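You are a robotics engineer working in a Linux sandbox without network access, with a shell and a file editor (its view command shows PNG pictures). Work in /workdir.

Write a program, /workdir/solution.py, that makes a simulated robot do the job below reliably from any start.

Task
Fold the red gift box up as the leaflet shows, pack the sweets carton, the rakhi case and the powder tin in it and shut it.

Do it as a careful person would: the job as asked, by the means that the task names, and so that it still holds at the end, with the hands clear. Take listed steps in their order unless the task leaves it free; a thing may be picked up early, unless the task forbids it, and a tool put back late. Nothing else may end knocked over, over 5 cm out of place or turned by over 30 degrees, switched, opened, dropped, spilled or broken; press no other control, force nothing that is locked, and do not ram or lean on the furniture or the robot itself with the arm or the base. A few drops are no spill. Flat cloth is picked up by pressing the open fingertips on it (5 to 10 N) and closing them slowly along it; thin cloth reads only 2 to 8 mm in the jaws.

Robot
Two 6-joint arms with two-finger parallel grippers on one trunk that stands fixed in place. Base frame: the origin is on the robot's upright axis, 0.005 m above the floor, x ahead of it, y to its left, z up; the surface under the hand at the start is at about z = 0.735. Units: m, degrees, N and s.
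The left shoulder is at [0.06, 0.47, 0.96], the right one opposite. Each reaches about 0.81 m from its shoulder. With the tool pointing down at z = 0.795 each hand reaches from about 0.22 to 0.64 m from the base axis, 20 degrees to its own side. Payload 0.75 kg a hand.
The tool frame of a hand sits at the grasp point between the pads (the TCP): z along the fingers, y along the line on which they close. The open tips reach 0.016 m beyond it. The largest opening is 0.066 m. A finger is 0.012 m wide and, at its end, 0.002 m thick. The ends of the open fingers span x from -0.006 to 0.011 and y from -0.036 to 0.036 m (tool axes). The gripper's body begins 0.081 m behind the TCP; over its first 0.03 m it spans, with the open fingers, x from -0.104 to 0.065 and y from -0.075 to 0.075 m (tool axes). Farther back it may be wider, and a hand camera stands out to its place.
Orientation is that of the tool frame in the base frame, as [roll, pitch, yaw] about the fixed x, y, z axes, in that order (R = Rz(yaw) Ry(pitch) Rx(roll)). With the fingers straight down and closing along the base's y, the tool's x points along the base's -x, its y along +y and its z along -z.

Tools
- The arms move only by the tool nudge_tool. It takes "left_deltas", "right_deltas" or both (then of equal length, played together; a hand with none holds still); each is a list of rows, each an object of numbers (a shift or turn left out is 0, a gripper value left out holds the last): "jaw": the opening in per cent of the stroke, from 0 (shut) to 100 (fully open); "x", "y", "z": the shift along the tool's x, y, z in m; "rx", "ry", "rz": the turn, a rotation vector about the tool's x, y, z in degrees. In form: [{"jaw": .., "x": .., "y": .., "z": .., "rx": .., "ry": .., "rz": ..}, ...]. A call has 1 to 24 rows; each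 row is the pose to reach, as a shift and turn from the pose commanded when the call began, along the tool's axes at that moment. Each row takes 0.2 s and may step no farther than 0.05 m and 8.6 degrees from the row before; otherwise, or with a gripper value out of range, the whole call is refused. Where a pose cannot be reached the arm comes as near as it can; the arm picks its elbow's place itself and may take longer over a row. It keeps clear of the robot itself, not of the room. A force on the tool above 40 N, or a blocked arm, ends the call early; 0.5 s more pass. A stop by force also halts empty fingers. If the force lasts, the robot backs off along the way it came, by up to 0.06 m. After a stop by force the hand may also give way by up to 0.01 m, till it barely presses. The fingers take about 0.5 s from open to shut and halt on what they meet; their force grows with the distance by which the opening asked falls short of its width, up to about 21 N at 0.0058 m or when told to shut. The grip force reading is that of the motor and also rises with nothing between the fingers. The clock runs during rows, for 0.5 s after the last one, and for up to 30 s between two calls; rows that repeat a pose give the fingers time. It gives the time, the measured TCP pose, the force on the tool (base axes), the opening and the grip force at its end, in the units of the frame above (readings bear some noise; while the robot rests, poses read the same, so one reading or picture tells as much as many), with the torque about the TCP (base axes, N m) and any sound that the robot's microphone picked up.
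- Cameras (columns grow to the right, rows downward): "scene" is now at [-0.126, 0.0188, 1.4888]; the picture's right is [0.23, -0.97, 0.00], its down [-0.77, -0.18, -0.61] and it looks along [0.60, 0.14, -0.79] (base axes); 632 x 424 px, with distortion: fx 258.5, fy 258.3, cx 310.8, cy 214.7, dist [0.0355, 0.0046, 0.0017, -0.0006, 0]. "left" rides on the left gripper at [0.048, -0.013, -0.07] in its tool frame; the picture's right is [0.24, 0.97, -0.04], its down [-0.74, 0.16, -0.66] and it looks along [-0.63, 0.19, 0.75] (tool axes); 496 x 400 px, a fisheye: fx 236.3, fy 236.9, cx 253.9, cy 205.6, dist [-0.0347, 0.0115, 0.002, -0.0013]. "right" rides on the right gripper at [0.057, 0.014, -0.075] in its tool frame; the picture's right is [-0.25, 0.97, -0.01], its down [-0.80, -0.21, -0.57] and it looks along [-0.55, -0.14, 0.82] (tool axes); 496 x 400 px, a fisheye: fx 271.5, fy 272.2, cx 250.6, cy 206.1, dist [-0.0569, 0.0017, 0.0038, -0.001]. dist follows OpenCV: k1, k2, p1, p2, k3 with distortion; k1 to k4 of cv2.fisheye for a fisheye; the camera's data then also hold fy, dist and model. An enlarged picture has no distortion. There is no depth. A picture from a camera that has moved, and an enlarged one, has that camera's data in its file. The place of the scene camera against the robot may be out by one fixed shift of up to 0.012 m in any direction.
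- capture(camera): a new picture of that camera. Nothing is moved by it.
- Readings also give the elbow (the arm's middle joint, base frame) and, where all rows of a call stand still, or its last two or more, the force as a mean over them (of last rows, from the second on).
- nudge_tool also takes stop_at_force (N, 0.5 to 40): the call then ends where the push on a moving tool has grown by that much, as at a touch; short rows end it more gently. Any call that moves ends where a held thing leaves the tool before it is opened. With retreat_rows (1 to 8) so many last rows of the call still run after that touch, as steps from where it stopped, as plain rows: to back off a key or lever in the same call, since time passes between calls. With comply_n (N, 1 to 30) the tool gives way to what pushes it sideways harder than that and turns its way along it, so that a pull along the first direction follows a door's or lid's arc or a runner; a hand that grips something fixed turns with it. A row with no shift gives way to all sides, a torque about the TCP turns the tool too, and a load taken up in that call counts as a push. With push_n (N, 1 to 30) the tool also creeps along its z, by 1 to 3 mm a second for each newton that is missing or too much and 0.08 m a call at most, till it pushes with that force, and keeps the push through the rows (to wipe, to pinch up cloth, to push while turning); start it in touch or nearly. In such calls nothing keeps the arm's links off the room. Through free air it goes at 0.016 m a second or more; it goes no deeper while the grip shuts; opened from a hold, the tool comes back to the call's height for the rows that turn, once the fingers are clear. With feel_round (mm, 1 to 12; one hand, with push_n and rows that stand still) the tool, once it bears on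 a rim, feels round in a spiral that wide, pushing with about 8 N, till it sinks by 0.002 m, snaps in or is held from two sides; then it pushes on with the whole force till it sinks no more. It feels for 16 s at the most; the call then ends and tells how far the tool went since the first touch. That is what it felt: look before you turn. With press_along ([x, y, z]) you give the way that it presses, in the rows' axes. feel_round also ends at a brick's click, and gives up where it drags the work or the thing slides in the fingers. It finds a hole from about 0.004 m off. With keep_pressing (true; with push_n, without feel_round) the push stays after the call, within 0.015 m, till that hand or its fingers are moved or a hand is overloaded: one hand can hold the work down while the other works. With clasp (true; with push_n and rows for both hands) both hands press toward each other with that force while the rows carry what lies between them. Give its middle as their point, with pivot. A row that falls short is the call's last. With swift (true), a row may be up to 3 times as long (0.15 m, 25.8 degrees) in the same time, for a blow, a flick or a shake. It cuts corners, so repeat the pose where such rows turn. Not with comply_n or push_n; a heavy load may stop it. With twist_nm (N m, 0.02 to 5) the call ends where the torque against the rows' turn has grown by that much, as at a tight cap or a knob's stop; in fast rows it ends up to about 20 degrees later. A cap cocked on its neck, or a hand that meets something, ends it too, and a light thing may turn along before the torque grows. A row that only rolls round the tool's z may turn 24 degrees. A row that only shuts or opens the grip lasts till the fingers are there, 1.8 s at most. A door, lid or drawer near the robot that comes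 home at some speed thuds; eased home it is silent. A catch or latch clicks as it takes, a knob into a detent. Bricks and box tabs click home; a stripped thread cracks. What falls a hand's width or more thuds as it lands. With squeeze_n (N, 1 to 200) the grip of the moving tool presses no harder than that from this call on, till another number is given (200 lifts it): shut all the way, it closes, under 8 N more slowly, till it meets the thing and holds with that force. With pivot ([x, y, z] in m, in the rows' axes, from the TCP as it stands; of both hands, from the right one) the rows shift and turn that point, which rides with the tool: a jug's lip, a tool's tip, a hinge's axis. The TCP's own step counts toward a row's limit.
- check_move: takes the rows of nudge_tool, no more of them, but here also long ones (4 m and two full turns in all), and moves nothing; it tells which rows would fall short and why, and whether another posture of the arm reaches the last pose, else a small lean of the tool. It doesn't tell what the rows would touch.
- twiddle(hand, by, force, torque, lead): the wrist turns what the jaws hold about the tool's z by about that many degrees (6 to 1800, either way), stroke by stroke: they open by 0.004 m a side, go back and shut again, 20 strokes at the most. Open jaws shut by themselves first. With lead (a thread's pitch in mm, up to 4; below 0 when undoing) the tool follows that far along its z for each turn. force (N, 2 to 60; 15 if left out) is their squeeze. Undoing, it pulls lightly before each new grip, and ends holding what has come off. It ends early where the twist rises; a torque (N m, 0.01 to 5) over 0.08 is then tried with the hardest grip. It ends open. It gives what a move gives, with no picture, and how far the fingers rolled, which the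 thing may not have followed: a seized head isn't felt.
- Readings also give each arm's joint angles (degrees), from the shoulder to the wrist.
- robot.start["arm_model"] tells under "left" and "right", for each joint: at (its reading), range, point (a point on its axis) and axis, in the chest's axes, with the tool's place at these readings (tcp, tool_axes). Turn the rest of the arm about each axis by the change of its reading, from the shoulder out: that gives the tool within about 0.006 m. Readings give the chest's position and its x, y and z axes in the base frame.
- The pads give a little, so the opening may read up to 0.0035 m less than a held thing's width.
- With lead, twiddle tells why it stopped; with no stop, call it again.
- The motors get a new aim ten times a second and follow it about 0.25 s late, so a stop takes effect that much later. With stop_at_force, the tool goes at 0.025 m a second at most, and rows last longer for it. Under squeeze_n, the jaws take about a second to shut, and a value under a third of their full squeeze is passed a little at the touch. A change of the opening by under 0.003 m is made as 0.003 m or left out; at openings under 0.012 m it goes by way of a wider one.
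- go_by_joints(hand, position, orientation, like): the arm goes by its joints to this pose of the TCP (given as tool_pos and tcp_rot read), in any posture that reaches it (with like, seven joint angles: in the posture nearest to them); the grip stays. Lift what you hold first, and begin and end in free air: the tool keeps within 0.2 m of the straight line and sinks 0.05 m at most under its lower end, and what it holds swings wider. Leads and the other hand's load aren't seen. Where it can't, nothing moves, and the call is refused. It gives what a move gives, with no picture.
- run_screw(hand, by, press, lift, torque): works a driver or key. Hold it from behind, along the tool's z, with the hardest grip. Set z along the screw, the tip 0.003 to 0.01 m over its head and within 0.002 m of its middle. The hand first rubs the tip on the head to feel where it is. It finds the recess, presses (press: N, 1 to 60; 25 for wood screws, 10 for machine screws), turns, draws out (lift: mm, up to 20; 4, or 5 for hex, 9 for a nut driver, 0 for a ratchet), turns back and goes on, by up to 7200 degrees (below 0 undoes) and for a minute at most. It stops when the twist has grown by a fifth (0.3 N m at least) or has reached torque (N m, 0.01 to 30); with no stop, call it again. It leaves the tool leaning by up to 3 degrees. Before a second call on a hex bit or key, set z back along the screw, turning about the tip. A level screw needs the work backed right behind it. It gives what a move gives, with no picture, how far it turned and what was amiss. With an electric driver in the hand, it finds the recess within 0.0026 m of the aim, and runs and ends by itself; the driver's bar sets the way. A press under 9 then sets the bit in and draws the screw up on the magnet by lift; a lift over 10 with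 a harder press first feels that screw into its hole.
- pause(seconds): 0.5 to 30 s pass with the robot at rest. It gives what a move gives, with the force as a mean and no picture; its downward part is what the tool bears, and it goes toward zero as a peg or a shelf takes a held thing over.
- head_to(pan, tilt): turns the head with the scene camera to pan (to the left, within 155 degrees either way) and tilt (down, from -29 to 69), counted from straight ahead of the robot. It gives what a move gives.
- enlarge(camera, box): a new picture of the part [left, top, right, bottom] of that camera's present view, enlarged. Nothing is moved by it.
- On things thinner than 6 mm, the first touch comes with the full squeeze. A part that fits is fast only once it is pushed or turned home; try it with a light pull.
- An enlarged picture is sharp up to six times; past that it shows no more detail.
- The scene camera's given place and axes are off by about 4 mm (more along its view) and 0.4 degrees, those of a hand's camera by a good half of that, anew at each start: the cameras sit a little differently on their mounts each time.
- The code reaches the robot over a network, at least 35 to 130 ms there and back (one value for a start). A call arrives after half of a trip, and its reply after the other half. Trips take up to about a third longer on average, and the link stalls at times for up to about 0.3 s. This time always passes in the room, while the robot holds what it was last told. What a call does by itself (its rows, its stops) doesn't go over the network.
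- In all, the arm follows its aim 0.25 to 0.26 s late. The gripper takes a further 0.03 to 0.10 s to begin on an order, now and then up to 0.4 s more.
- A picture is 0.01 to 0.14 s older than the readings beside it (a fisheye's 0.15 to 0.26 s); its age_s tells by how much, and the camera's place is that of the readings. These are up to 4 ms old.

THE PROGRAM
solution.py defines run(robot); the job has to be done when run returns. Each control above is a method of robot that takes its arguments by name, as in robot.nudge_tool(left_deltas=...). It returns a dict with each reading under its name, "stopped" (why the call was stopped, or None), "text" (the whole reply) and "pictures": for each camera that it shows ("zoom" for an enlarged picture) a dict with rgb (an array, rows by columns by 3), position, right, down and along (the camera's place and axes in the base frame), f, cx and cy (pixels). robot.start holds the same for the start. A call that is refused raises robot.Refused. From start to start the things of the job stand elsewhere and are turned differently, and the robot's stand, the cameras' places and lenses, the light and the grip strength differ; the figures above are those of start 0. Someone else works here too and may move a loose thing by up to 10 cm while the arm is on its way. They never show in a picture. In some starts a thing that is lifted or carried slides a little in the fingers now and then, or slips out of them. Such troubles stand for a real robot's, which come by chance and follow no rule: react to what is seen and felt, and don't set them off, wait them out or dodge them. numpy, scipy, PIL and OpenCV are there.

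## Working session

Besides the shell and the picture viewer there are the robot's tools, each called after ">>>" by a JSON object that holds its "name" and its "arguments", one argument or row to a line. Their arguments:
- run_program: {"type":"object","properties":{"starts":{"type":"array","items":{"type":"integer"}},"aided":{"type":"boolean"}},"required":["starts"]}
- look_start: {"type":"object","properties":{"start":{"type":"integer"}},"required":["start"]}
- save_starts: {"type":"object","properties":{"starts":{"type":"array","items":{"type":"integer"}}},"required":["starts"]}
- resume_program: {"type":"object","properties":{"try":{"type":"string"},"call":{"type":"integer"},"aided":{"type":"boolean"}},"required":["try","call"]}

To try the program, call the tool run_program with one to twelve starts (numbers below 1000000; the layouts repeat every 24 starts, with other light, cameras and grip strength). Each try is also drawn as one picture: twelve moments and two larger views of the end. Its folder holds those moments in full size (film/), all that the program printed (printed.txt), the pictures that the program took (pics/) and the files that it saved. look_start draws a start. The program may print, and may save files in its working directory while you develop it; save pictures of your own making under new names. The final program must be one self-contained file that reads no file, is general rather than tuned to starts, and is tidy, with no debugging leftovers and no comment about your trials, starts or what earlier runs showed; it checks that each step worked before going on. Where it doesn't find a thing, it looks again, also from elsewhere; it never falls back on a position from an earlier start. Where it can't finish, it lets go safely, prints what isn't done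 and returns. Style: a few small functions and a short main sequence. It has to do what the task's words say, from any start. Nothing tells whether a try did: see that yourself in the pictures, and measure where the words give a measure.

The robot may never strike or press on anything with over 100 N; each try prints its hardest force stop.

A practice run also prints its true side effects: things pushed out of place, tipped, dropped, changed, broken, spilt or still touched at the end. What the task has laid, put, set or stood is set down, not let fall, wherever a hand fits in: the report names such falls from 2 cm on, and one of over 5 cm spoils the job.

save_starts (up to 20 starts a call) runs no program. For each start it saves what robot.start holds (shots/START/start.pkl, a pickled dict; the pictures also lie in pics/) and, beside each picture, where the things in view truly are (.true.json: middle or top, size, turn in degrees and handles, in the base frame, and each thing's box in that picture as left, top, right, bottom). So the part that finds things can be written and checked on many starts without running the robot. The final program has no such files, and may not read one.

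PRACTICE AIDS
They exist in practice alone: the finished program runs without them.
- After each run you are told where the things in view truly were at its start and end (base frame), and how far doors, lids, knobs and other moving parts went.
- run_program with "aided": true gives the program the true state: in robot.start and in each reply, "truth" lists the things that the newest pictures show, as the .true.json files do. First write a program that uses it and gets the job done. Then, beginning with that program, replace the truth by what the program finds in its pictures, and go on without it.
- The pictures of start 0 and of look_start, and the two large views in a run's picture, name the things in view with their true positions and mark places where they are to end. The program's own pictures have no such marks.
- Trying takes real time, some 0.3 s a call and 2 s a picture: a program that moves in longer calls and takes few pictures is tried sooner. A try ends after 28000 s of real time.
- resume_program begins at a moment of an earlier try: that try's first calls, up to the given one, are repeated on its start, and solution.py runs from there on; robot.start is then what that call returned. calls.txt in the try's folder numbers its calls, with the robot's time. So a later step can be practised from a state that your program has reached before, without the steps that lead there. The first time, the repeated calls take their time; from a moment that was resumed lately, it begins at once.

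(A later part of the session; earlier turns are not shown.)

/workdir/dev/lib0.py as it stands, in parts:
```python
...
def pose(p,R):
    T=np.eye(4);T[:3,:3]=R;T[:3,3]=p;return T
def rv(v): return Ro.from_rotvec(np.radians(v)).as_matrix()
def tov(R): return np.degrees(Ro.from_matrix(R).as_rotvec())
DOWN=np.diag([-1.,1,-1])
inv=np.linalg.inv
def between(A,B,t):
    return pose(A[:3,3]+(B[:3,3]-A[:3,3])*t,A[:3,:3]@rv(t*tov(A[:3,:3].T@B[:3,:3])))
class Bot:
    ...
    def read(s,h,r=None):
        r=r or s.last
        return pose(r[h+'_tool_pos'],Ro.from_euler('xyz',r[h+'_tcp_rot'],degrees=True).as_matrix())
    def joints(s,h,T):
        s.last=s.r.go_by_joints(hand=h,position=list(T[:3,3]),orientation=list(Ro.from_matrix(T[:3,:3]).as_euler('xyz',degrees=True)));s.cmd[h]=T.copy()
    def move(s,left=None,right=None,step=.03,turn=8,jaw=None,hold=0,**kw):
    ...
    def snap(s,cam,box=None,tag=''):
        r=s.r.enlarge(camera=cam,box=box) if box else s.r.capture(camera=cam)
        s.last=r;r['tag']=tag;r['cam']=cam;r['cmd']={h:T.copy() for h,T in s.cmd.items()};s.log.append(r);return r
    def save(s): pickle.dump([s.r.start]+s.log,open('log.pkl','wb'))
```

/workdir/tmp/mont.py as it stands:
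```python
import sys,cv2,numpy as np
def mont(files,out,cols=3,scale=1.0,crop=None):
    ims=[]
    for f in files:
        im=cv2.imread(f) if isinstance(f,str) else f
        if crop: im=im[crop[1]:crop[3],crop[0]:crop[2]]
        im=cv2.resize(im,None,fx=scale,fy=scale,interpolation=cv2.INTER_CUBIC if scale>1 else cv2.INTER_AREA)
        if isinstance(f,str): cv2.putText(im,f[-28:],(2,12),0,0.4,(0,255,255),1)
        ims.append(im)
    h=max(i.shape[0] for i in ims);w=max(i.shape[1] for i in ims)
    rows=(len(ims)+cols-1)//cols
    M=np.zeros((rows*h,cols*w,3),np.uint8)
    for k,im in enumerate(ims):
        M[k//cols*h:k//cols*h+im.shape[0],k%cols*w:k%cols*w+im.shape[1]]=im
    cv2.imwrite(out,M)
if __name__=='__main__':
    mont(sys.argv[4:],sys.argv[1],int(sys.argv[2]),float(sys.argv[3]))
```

>>> {"name": "run_program", "arguments": {
  "starts": [0,2],
  "aided": true
}}

```text
start 0: the program crashed; ended at 69 s after 50 calls; force stops 0; side effects: none; picture: runs/003_start0/film.png
truly, at the start (base frame, m): red gift box middle [0.392, -0.141, 0.736], turned -170.0 degrees; sweets carton middle [0.325, 0.17, 0.755], turned 86.0 degrees; red gift box inside top [0.392, -0.143, 0.737], turned -170.0 degrees; rakhi case middle [0.399, 0.114, 0.754], turned 105.0 degrees; powder tin middle [0.504, 0.105, 0.755], turned 9.0 degrees; small project board middle [0.41, 0.135, 0.741], turned 84.0 degrees; red gift box back wall middle [0.41, -0.241, 0.736], turned to 0.0 degrees (shut 90.0, open 0.0); red gift box inner wall middle [0.364, 0.013, 0.736], turned to -0.0 degrees (shut 90.0, open 0.0); red gift box lid middle [0.427, -0.336, 0.736], turned to -0.0 degrees (shut 90.0, open 0.0); red gift box wall top middle [0.369, -0.014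, 0.736], turned to -0.1 degrees (shut 90.0, open 0.0); red gift box left back ear middle [0.524, -0.219, 0.736], turned to 0.0 degrees (shut 90.0, open 0.0); red gift box right back ear middle [0.295, -0.26, 0.736], turned to 0.0 degrees (shut 90.0, open 0.0); red gift box front wall middle [0.374, -0.042, 0.736], turned to 0.0 degrees (shut 90.0, open 0.0); red gift box left side middle [0.507, -0.121, 0.736], turned to 0.1 degrees (shut 90.0, open 0.0); red gift box left lid wing middle [0.533, -0.321, 0.736], turned to 0.0 degrees (shut 90.0, open 0.0); red gift box right side middle [0.277, -0.162, 0.736], turned to -0.0 degrees (shut 90.0, open 0.0)
truly, at the end (base frame, m): red gift box middle [0.392, -0.141, 0.736], turned -170.0 degrees; sweets carton middle [0.325, 0.17, 0.755], turned 86.0 degrees; red gift box inside top [0.392, -0.143, 0.737], turned -170.0 degrees; rakhi case middle [0.399, 0.114, 0.754], turned 105.0 degrees; powder tin middle [0.504, 0.105, 0.755], turned 9.0 degrees; red gift box lid flap middle [0.443, -0.427, 0.736], turned to -0.0 degrees (shut 90.0, open 0.0); red gift box right lid wing middle [0.321, -0.359, 0.736], turned to 0.0 degrees (shut 90.0, open 0.0); small project board middle [0.41, 0.135, 0.741], turned 84.0 degrees; red gift box lid middle [0.427, -0.336, 0.736], turned to -0.0 degrees (shut 90.0, open 0.0); red gift box right back ear middle [0.295, -0.26, 0.736], turned to 0.0 degrees (shut 90.0, open 0.0); red gift box back wall middle [0.41, -0.241, 0.736], turned to 0.0 degrees (shut 90.0, open 0.0); red gift box left lid wing middle [0.533, -0.321, 0.736], turned to 0.0 degrees (shut 90.0, open 0.0); red gift box inner wall middle [0.364, 0.013, 0.736], turned to -0.0 degrees (shut 90.0, open 0.0)
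truly, parts that move: red gift box back wall turns from 90 (shut) to 0 (open) degrees: 0 at the start, 0 to 0 on the way, 0 at the end; red gift box inner wall turns from 90 (shut) to 0 (open) degrees: -0 at the start, -0 to -0 on the way, -0 at the end; red gift box lid turns from 90 (shut) to 0 (open) degrees: -0 at the start, -0 to -0 on the way, -0 at the end; red gift box wall top turns from 90 (shut) to 0 (open) degrees: -0.1 at the start, -0.1 to -0.1 on the way, -0.1 at the end; red gift box left back ear turns from 90 (shut) to 0 (open) degrees: 0 at the start, 0 to 0 on the way, 0 at the end; red gift box right back ear turns from 90 (shut) to 0 (open) degrees: 0 at the start, 0 to 0 on the way, 0 at the end; red gift box front wall turns from 90 (shut) to 0 (open) degrees: 0 at the start, 0 to 0 on the way, 0 at the end; red gift box left side turns from 90 (shut) to 0 (open) degrees: 0.1 at the start, 0.1 to 0.1 on the way, 0.1 at the end
974  7.6473] [11.0627 -0.1177  2.1544] [-5.7, -4.2, 2.5] [41.5, 16.8, 0.0, 124.5, 174.8, -17.6, -155.6]
right 11 [  24.6872 -108.5226  -13.0577] [ 12.1239 -10.3387  73.3852] [-4.7, -6.1, 2.0] [44.6, 19.9, 0.0, 118.2, 175.3, -24.6, -168.0]
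right 12 [  -7.3679 -145.4181  -24.8927] [27.8894 -1.5538 70.253 ] [6.6, 6.4, -4.1] [41.6, 16.5, 0.0, 129.8, 135.8, -7.3, -136.0]
right 13 [-168.8099 -160.909   -48.241 ] [25.6846 -9.5205 69.6808] [3.7, 4.5, -4.1] [37.2, 4.2, 0.0, 155.8, 50.2, -13.6, -17.8]
right 14 [ -44.9381 -113.0967  -26.08  ] [  5.2458 -47.4274  58.1433] [-1.6, -5.5, 3.7] [62.8, 17.8, 0.0, 139.5, 81.6, -41.3, 52.2]
right 15 [ -63.7363 -225.3852  -27.5294] [15.5051 45.8942 57.5794] [-3.7, -1.6, 2.7] [29.9, 27.9, 0.0, 143.4, 8.2, -40.3, -79.1]
right 16 [  31.3225 -104.1258  -13.5955] [34.7309 -6.5708 65.8416] [-4.1, -6.7, 0.3] [60.4, 28.5, 0.0, 100.3, 141.1, -64.5, -35.2]
right 17 [ -56.2385 -197.506   -27.8291] [ 27.5022 -18.0312  68.0505] [2.6, 1.8, -2.7] [33.1, 18.3, 0.0, 137.8, 24.0, -11.0, 6.6]
right 18 [  2.5081 -46.5012 -18.9061] [-7.9336 -8.1291 74.1656] [-6.1, -6.3, 0.3] [52.1, 17.6, 0.0, 117.3, 175.4, -34.0, -86.1]
right 19 [-136.6312 -136.0517  -45.8373] [-1.2456 -8.182  75.0418] [6.0, 5.2, -3.8] [37.4, 5.1, 0.0, 138.6, 175.2, -26.3, -126.6]
right 20 [-97.2758 -58.6597 -34.7243] [ 11.5748 -17.6104  72.0425] [-2.1, -5.8, 1.2] [64.3, 11.3, 0.0, 129.5, 144.5, -46.3, 11.8]
right 21 [-196.5613  -56.7739  -11.1188] [ 19.3091 -18.3807 122.9702] [3.0, 6.3, -4.4] [60.0, 10.8, 0.0, 142.6, 127.0, -29.6, -11.2]
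Traceback (most recent call last):
  File "solution.py", line 58, in run
    b.joints(h,pose(c+[0,0,.15],rv([0,0,sg*40])@DOWN))
    ~~~~~~~~^^^^^^^^^^^^^^^^^^^^^^^^^^^^^^^^^^^^^^^^^^
  File "solution.py", line 19, in joints
    s.last=s.r.go_by_joints(hand=h,position=list(T[:3,3]),orientation=list(Ro.from_matrix(T[:3,:3]).as_euler('xyz',degrees=True)));s.cmd[h]=T.copy()
           ~~~~~~~~~~~~~~~~^^^^^^^^^^^^^^^^^^^^^^^^^^^^^^^^^^^^^^^^^^^^^^^^^^^^^^^^^^^^^^^^^^^^^^^^^^^^^^^^^^^^^^^^^^^^^^^^^^^^^^^
Refused: it found no way there; nothing moved

start 2: the program crashed; ended at 54 s after 50 calls; force stops 2, the hardest at 50 N; side effects: none; picture: runs/003_start2/film.png
truly, at the start (base frame, m): red gift box middle [0.39, -0.144, 0.749], turned 159.0 degrees; sweets carton middle [0.426, 0.279, 0.768], turned 176.0 degrees; red gift box inside top [0.39, -0.146, 0.75], turned 159.0 degrees; rakhi case middle [0.433, 0.182, 0.766], turned 115.0 degrees; powder tin middle [0.46, 0.099, 0.766], turned 164.0 degrees; red gift box right side middle [0.281, -0.103, 0.749], turned to -0.0 degrees (shut 90.0, open 0.0); small project board middle [0.445, 0.197, 0.753], turned 24.0 degrees; red gift box right front ear middle [0.317, -0.008, 0.749], turned to -0.0 degrees (shut 90.0, open 0.0); red gift box front wall middle [0.426, -0.05, 0.749], turned to -0.0 degrees (shut 90.0, open 0.0); red gift box wall top middle [0.436, -0.024, 0.749], turned to -0.0 degrees (shut 90.0, open 0.0); red gift box inner wall middle [0.446, 0.002, 0.749], turned to -0.0 degrees (shut 90.0, open 0.0); red gift box right back ear middle [0.246, -0.196, 0.749], turned to 0.0 degrees (shut 90.0, open 0.0); red gift box back wall middle [0.354, -0.238, 0.749], turned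 to -0.0 degrees (shut 90.0, open 0.0); red gift box left side middle [0.5, -0.186, 0.749], turned to -0.0 degrees (shut 90.0, open 0.0); red gift box left front ear middle [0.536, -0.091, 0.749], turned to -0.0 degrees (shut 90.0, open 0.0); red gift box left back ear middle [0.464, -0.279, 0.749], turned to 0.0 degrees (shut 90.0, open 0.0)
truly, at the end (base frame, m): red gift box middle [0.41, -0.133, 0.749], turned 164.0 degrees; sweets carton middle [0.427, 0.291, 0.768], turned 176.0 degrees; red gift box inside top [0.409, -0.134, 0.75], turned 164.0 degrees; rakhi case middle [0.434, 0.195, 0.766], turned 115.0 degrees; powder tin middle [0.462, 0.112, 0.766], turned 164.0 degrees; red gift box lid flap middle [0.33, -0.412, 0.749], turned to 0.0 degrees (shut 90.0, open 0.0); small project board middle [0.446, 0.21, 0.753], turned 24.0 degrees; red gift box lid middle [0.355, -0.323, 0.749], turned to 0.0 degrees (shut 90.0, open 0.0); red gift box left lid wing middle [0.458, -0.356, 0.749], turned to 0.0 degrees (shut 90.0, open 0.0); red gift box right lid wing middle [0.251, -0.296, 0.749], turned to 0.0 degrees (shut 90.0, open 0.0); red gift box back wall middle [0.382, -0.229, 0.749], turned to -0.0 degrees (shut 90.0, open 0.0); red gift box left back ear middle [0.494, -0.261, 0.749], turned to 0.1 degrees (shut 90.0, open 0.0); red gift box right front ear middle [0.326, -0.003, 0.749], turned to 0.1 degrees (shut 90.0, open 0.0); red gift box right back ear middle [0.27, -0.197, 0.749], turned to 0.1 degrees (shut 90.0, open 0.0); red gift box inner wall middle [0.453, 0.018, 0.749], turned to -0.1 degrees (shut 90.0, open 0.0)
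truly, parts that move: red gift box right side turns from 90 (shut) to 0 (open) degrees: -0 at the start, -0 to 0.2 on the way, 0.2 at the end; red gift box right front ear turns from 90 (shut) to 0 (open) degrees: -0 at the start, -0 to 0.1 on the way, 0.1 at the end; red gift box front wall turns from 90 (shut) to 0 (open) degrees: -0 at the start, -0 to 0.1 on the way, 0.1 at the end; red gift box wall top turns from 90 (shut) to 0 (open) degrees: -0 at the start, -0 to 0.1 on the way, -0 at the end; red gift box inner wall turns from 90 (shut) to 0 (open) degrees: -0 at the start, -0.1 to -0 on the way, -0.1 at the end; red gift box right back ear turns from 90 (shut) to 0 (open) degrees: 0 at the start, 0 to 0.1 on the way, 0.1 at the end; red gift box back wall turns from 90 (shut) to 0 (open) degrees: -0 at the start, -0 to 0.1 on the way, -0 at the end; red gift box left side turns from 90 (shut) to 0 (open) degrees: -0 at the start, -0 to 0.1 on the way, 0.1 at the end
[-4.2, -3.6, 3.0] [37.7, 17.1, 0.0, 125.2, 87.4, 1.1, -105.8]
right 13 [-56.5099 -19.009  -28.241 ] [ 19.5061 -11.2791  18.5322] [-1.6, -0.2, 0.6] [37.7, 17.1, 0.0, 125.2, 87.3, 1.1, -105.2]
right 14 [ 39.1619 -73.0967 -24.78  ] [ 18.8827  -4.9212 -61.6418] [0.2, -0.4, -0.5] [37.9, 17.1, 0.0, 125.1, 88.1, 0.9, -104.3]
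right 15 [ 15.8637 -38.0852  -5.5294] [-34.065    9.0479 -53.6214] [-8.8, -8.2, 3.8] [42.6, 38.2, 0.0, 86.5, -10.5, 32.9, -175.3]
right 16 [124.6225 -57.0258 -79.0955] [ -13.5847  -21.8992 -171.4639] [9.3, 8.7, -7.1] [39.6, 32.3, 0.0, 105.4, 24.3, 10.3, -176.1]
STOPPED stopped in row 9 (right hand): the force on the tool passed its limit at 50 N (the readings are from after the stop); the commanded pose is now the measured one
right 17 [ -5.3385  29.794  -66.8291] [ 0.  0. -0.] [0.4, 3.4, 7.7] [60.8, 48.6, 0.0, 92.5, -91.0, 38.9, -100.4]
right 18 [ 79.5081  22.6988 -54.5061] [-37.4868 -21.4098  89.1734] [5.7, 7.8, -8.0] [49.1, 28.5, 0.0, 115.9, -175.5, 3.9, -79.0]
right 19 [-65.8312  30.3483 -98.3373] [-28.6447 -31.9225 107.1855] [6.2, 7.9, -8.2] [47.8, 28.1, 0.0, 123.8, -175.8, 10.6, -89.0]
right 20 [  9.1242 106.0403 -49.6243] [ -3.2414  -3.9471 115.3397] [-5.6, -9.9, 2.3] [59.9, 30.4, 0.0, 97.6, -34.3, 38.2, -135.0]
STOPPED stopped in row 13 (right hand): the force on the tool passed its limit at 45 N (the readings are from after the stop); the commanded pose is now the measured one
right 21 [-97.2613 140.7261 -57.1188] [ 0. -0.  0.] [-1.2, -1.9, 0.7] [61.4, 36.6, 0.0, 114.0, -111.0, 24.9, -135.1]
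Traceback (most recent call last):
  File "solution.py", line 58, in run
    b.joints(h,pose(c+[0,0,.15],rv([0,0,sg*40])@DOWN))
    ~~~~~~~~^^^^^^^^^^^^^^^^^^^^^^^^^^^^^^^^^^^^^^^^^^
  File "solution.py", line 19, in joints
    s.last=s.r.go_by_joints(hand=h,position=list(T[:3,3]),orientation=list(Ro.from_matrix(T[:3,:3]).as_euler('xyz',degrees=True)));s.cmd[h]=T.copy()
           ~~~~~~~~~~~~~~~~^^^^^^^^^^^^^^^^^^^^^^^^^^^^^^^^^^^^^^^^^^^^^^^^^^^^^^^^^^^^^^^^^^^^^^^^^^^^^^^^^^^^^^^^^^^^^^^^^^^^^^^
Refused: it found no way there; nothing moved
```

```bash
cd /workdir; head -36 runs/003_start0/printed.txt | cut -c1-400; sed -n 22,36p runs/003_start2/printed.txt | cut -c1-200; python3 -c "
import pickle,numpy as np
np.set_printoptions(precision=4,suppress=True,linewidth=200)
for i in range(4):
    s=pickle.load(open('shots/%d/start.pkl'%i,'rb'))
    for h in('left','right'):
        m=s['arm_model'][h];P=np.array(m['point']+[m['tcp']]);q=m['at']
        u=P[3]-P[1];f=P[5]-P[3]
        print(h,q,np.linalg.norm(u).round(4),np.linalg.norm(f).round(4),np.linalg.norm(P[7]-P[5]).round(4),(np.degrees(np.arccos(u[2]/np.linalg.norm(u)))-q[1]).round(2),(np.degrees(np.arccos(f[2]/np.linalg.norm(f)))-q[1]-q[3]).round(2))
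"; python3 tmp/mont.py tmp/m.png 3 1 runs/003_start0/pics/0{05,07,09,33,35,37}_right.png
```

```text
time_s: 8.7
left_tool_pos: [0.3002, 0.3491, 0.9956]
left_tcp_rot: [179.6, -0.8, 179.9]
left_force: [4.4, -2.7, -0.2]
left_moment: [-0.04, -0.13, 0.01]
left_grip_width: 0.0661
left_grasp_force: 0.0
left_joint angles: [26.6, -14.9, 0.0, 118.4, 0.0, 77.5, 26.5]
left_elbow: [0.0419, 0.479, 1.265]
right_tool_pos: [0.4139, -0.2071, 0.7962]
right_tcp_rot: [179.8, 0.5, -37.4]
right_force: [0.4, 0.9, 3.2]
right_moment: [-0.13, 0.29, -0.07]
right_grip_width: 0.0661
right_grasp_force: 0.1
right_joint angles: [36.4, 31.6, 0.0, 97.2, 0.5, 51.4, -106.5]
right_elbow: [0.2271, -0.346, 1.1839]
right joints allow a turn about the tool's z of: [280.0, -60.0]
chest position: [0.0002, -0.0001, 0.96]
chest axes: [[1.0, 0.0, 0.0], [0.0, 1.0, 0.0], [0.0, 0.0, 1.0]]
head pan, tilt: [13.1, 52.2] dict_keys([])
right 0 [-2.7531 -0.0573 -2.6681] [-0.8189 -0.0881  0.0667] [0.4, 0.9, 3.2] [36.4, 31.6, 0.0, 97.2, 0.5, 51.4, -106.5]
right 1 [-3.2944 -4.2993 -7.1537] [-0.2828  0.7232 -0.5276] [-4.2, -7.1, 3.9] [59.2, 31.4, 0.0, 102.6, -60.2, 43.7, 51.5]
right 2 [-3.6328 -2.5171 -6.2759] [-0.5919 -0.0116  0.0264] [-8.1, -3.6, 1.4] [27.2, 24.1, 0.0, 100.7, 4.0, 48.6, -89.8]
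right 3 [-2.2481 -1.3374 -0.9824] [-0.1987  0.484  -0.4711] [0.8, 1.2, 4.2] [44.2, 25.4, 0.0, 108.8, 2.0, 40.9, -48.2]
right 4 [ -2.6693  -0.8355 -12.7047] [-1.0936  1.0239  0.1328] [7.2, 4.9, -4.5] [30.5, 15.9, 0.0, 124.9, 88.2, 19.8, -144.1]
right 5 [-4.5204 -4.2843 -4.7568] [ 0.0171  0.6519 -0.0086] [-4.4, -5.3, 3.3] [41.6, 23.9, 0.0, 119.1, 127.1, -10.3, -118.8]
right 6 [-4.1504 -3.5976 -6.483 ] [-0.0671  0.863  -0.3753] [-6.3, -7.6, 0.6] [52.3, 28.2, 0.0, 91.4, 171.1, -47.0, -162.8]
right 7 [-18.574   79.2178  13.3867] [ 18.0661  14.7294 -25.8244] [6.7, 8.7, -3.6] [48.3, 25.4, 0.0, 101.3, 175.0, -35.2, -160.5]
right 8 [ -2.1228  21.1712 -17.9969] [5.4154 7.8953 0.6623] [-4.0, -8.2, 0.7] [63.8, 34.1, 0.0, 85.8, 162.6, -63.9, -175.1]
right 9 [-6.6011 20.6441  0.6762] [ 4.577  -7.8621 -3.8842] [4.6, 5.2, -5.6] [59.0, 19.6, 0.0, 123.2, 118.6, -43.0, -24.9]
right 10 [-8.8193 14.4974  7.6473] [11.0627 -0.1177  2.1544] [-5.7, -4.2, 2.5] [41.5, 16.8, 0.0, 124.5, 174.8, -17.6, -155.6]
right 11 [  24.6872 -108.5226  -13.0577] [ 12.1239 -10.3387  73.3852] [-4.7, -6.1, 2.0] [44.6, 19.9, 0.0, 118.2, 175.3, -24.6, -168.0]
right 12 [  -7.3679 -145.4181  -24.8927] [27.8894 -1.5538 70.253 ] [6.6, 6.4, -4.1] [41.6, 16.5, 0.0, 129.8, 135.8, -7.3, -136.0]
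right 13 [-168.8099 -160.909   -48.241 ] [25.6846 -9.5205 69.6808] [3.7, 4.5, -4.1] [37.2, 4.2, 0.0, 155.8, 50.2, -13.6, -17.8]
right 14 [ -44.9381 -113.0967  -26.08  ] [  5.2458 -47.4274  58.1433] [-1.6, -5.5, 3.7] [62.8, 17.8, 0.0, 139.5, 81.6, -41.3, 52.2]
right 0 [-1.6531  0.7427 -2.2681] [-0.419   0.1122  0.0656] [0.8, 1.0, 3.9] [36.3, 29.6, 0.0, 97.7, 0.4, 52.6, -106.6]
right 1 [-3.6944 -4.4993 -6.8537] [-0.3115  1.0758 -0.5576] [-4.7, -8.5, 2.8] [59.3, 29.2, 0.0, 103.2, -58.3, 44.6, 49.1]
right 2 [-5.0328 -1.4171 -5.5759] [-0.9033  0.0642 -0.1836] [-8.6, -4.5, 0.8] [27.2, 22.2, 0.0, 100.7, 3.8, 50.8, -89.8]
right 3 [-1.2481 -1.2374 -1.3824] [-0.3508  0.3131  0.1365] [2.0, 1.8, 4.8] [43.9, 23.4, 0.0, 109.2, 2.2, 42.6, -48.0]
right 4 [ -2.3693  -1.4355 -11.7047] [-1.2926  0.8456  0.2255] [9.3, 4.8, -4.6] [30.0, 13.3, 0.0, 125.1, 81.5, 20.7, -137.2]
right 5 [-9.3204 -4.4843 17.5432] [ -6.7319  -6.8217 -21.9285] [-5.3, -5.9, 4.6] [37.8, 16.8, 0.0, 125.2, 92.7, 1.0, -109.5]
right 6 [  27.2496 -104.5976  -38.383 ] [ -0.1156 -22.5607 -13.6305] [-6.1, -4.6, 4.2] [37.8, 16.8, 0.0, 125.2, 92.7, 1.0, -109.5]
right 7 [ 7.726   5.6178 -1.7133] [ 11.5239  -1.2941 -49.8282] [-6.8, -3.1, 3.5] [37.6, 17.0, 0.0, 125.2, 92.2, 1.3, -108.6]
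right 8 [100.3772 -94.2288 -29.3969] [  5.3645 -29.7102  15.2503] [-3.7, -4.0, 2.0] [37.6, 17.0, 0.0, 125.1, 90.3, 1.1, -107.7]
right 9 [54.6989 42.6441 -5.8238] [-25.6011   5.2474 -94.2793] [-2.7, -3.2, 3.7] [37.7, 17.0, 0.0, 125.1, 90.6, 0.9, -107.5]
right 10 [42.2807 32.9974 19.2473] [  9.9331 -13.6969 -32.5195] [-4.0, -3.3, 2.8] [37.7, 17.0, 0.0, 125.1, 89.4, 1.0, -106.8]
right 11 [  78.3872 -115.5226   -0.7577] [ 27.4542 -23.1909  51.5898] [-3.0, -2.8, 2.3] [37.7, 17.1, 0.0, 125.2, 87.4, 1.1, -105.8]
right 12 [  35.0321 -117.9181  -10.1927] [30.6393 -7.5169 53.119 ] [-4.2, -3.6, 3.0] [37.7, 17.1, 0.0, 125.2, 87.4, 1.1, -105.8]
right 13 [-56.5099 -19.009  -28.241 ] [ 19.5061 -11.2791  18.5322] [-1.6, -0.2, 0.6] [37.7, 17.1, 0.0, 125.2, 87.3, 1.1, -105.2]
right 14 [ 39.1619 -73.0967 -24.78  ] [ 18.8827  -4.9212 -61.6418] [0.2, -0.4, -0.5] [37.9, 17.1, 0.0, 125.1, 88.1, 0.9, -104.3]
left [52.02, 16.96, 0.0, 78.65, -0.03, 85.32, 51.87] 0.3059 0.3 0.1997 11.23 0.01
right [34.37, 13.21, 0.0, 80.54, -0.02, 87.12, 34.1] 0.3059 0.3 0.1997 11.22 0.01
left [18.25, -2.38, 0.0, 97.6, 0.02, 85.77, 18.15] 0.3058 0.3 0.1997 11.23 0.0
right [64.15, 37.57, 0.0, 44.93, 0.07, 98.62, 63.91] 0.3059 0.3 0.1998 11.22 -0.01
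left [36.03, 8.18, 0.0, 83.88, 0.1, 88.93, 35.81] 0.3059 0.2999 0.1997 11.23 0.0
right [53.64, 24.43, 0.0, 60.56, 0.06, 96.11, 53.35] 0.3059 0.3 0.1997 11.23 -0.0
left [53.28, 22.69, 0.01, 72.02, 0.0, 86.23, 52.97] 0.3058 0.3 0.1997 11.22 -0.01
right [50.47, 7.63, 0.0, 81.24, 0.0, 91.91, 50.23] 0.3058 0.3 0.1998 11.22 -0.02[ WARN:0@0.009] global loadsave.cpp:275 findDecoder imread_('runs/003_start0/pics/005_right.png'): can't open/read file: check file path/integrity
Traceback (most recent call last):
  File "/workdir/tmp/mont.py", line 17, in <module>
    mont(sys.argv[4:],sys.argv[1],int(sys.argv[2]),float(sys.argv[3]))
    ~~~~^^^^^^^^^^^^^^^^^^^^^^^^^^^^^^^^^^^^^^^^^^^^^^^^^^^^^^^^^^^^^^
  File "/workdir/tmp/mont.py", line 7, in mont
    im=cv2.resize(im,None,fx=scale,fy=scale,interpolation=cv2.INTER_CUBIC if scale>1 else cv2.INTER_AREA)
cv2.error: OpenCV(4.12.0) /io/opencv/modules/imgproc/src/resize.cpp:4208: error: (-215:Assertion failed) !ssize.empty() in function 'resize'
```

View /workdir/tmp/m.png

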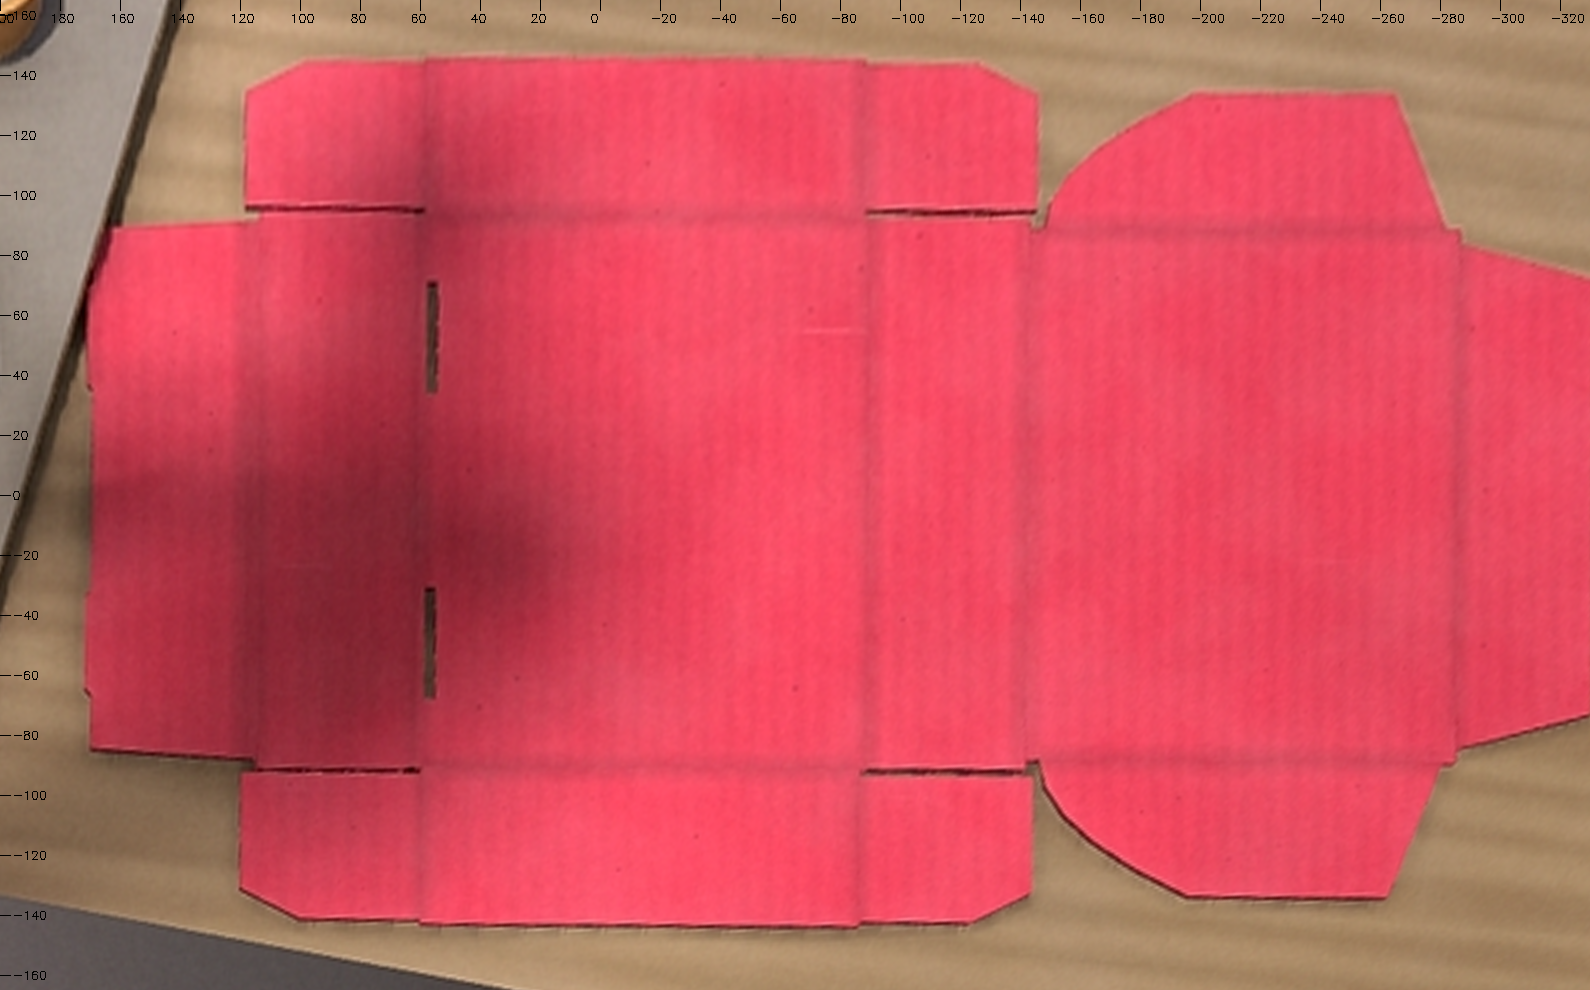

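```bash
cd /workdir; cat > dev/kin0.py <<'E'
SH={'left':np.array([.06,.47,.96]),'right':np.array([.06,-.47,.96])}
L1,L2,L3,BEND=.3059,.3,.1997,11.23
def Rz(a): return rv([0,0,a])
def Ry(a): return rv([0,a,0])
def Rx(a): return rv([a,0,0])
SG={'left':np.array([-1,1,1,-1,1,-1.]),'right':np.ones(6)}
def getq(r,h): return np.array(r[h+'_joint angles'])[[0,1,3,4,5,6]]*SG[h]
def fk(h,q,full=False):
    R0=Rz(q[0]);e=SH[h]+R0@Ry(q[1]+BEND)[:,2]*L1;Rf=R0@Ry(q[1]+q[2]);w=e+Rf[:,2]*L2
    R4=Rf@Rz(q[3]);R=R4@Ry(q[4])@Rz(q[5])
    T=pose(w+R[:,2]*L3,R)
    if full: return T,np.array([SH[h],SH[h],e,w,w,w]),np.array([[0,0,1],R0[:,1],R0[:,1],Rf[:,2],R4[:,1],R[:,2]])
    return T
def ik(h,T):
    d=T[:3,3]-T[:3,2]*L3-SH[h];D=np.linalg.norm(d)
    if D>L1+L2-.002: return None
    q0=np.degrees(np.arctan2(d[1],d[0]));el=np.degrees(np.arccos(d[2]/D))
    a=np.degrees(np.arccos((L1*L1+D*D-L2*L2)/(2*L1*D)));b=np.degrees(np.arccos((L2*L2+D*D-L1*L1)/(2*L2*D)))
    q1=el-a-BEND;M=(Rz(q0)@Ry(el+b)).T@T[:3,:3]
    return np.array([q0,q1,el+b-q1,*np.degrees([np.arctan2(M[1,2],M[0,2]),np.arccos(M[2,2]),np.arctan2(M[2,1],-M[2,0])])])
def okpath(h,A,B):
    qs=[ik(h,between(A,B,t)) for t in np.linspace(0,1,20)]
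    if any(q is None for q in qs): return False
    qs=np.array(qs)
    return qs[:,4].min()>18 and qs[:,4].max()<120 and abs(qs[:,[3,5]]).max()<165 and abs(np.diff(qs,axis=0)).max()<40 and qs[:,1].max()<65
E
cat dev/lib0.py dev/kin0.py > solution.py; cat >> solution.py <<'E'
def run(robot):
    b=Bot(robot);rng=np.random.default_rng(int(robot.start['left_tool_pos'][0]*1e4))
    c=np.array([t for t in robot.start['truth'] if t['name']=='red gift box'][0]['centre'])
    park={'left':pose([.3,.35,1.0],DOWN),'right':pose([.3,-.55,1.0],DOWN)}
    for h in park: b.joints(h,park[h])
    b.snap('scene')
    for h in('right','left'):
        sg=1 if h=='right' else -1
        b.move(**{h:[pose(c+[-.05,.1*(h=='left'),.22],Rz(sg*45)@Ry(-20)@DOWN)]})
        for k in range(24):
            while 1:
                p=c+[rng.uniform(-.07,.07),rng.uniform(-.14,.10),rng.uniform(.045,.11)]
                tilt=rng.uniform(0,50);yaw=rng.uniform(-180,180);az=sg*45+rng.uniform(-90,90)
                T=pose(p,Rz(az)@Ry(-tilt)@Rz(yaw)@DOWN)
                if okpath(h,b.cmd[h],T) and okpath(h,T,pose(c+[-.05,.1*(h=='left'),.22],Rz(sg*45)@Ry(-20)@DOWN)) and T[0,2]>-.1 and (p-T[:3,2]*.12)[0]>.3: break
            b.move(**{h:T},jaw=100 if k<16 else 0,hold=1)
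            E=inv(b.cmd[h])@b.read(h);F=inv(fk(h,getq(b.last,h)))@b.read(h)
            print(h,k,(b.read(h)[:3,3]-p).round(4)*1000,tov(E[:3,:3]).round(1),b.last[h+'_force'],getq(b.last,h),(getq(b.last,h)-ik(h,T)).round(1),F[:3,3].round(4)*1000,tov(F[:3,:3]).round(1))
            b.snap(h)
        b.move(**{h:[pose(c+[-.05,.1*(h=='left'),.22],Rz(sg*45)@Ry(-20)@DOWN),park[h]]})
    b.save()
    print('\n'*1500)
E
```

```text
(no output)
```

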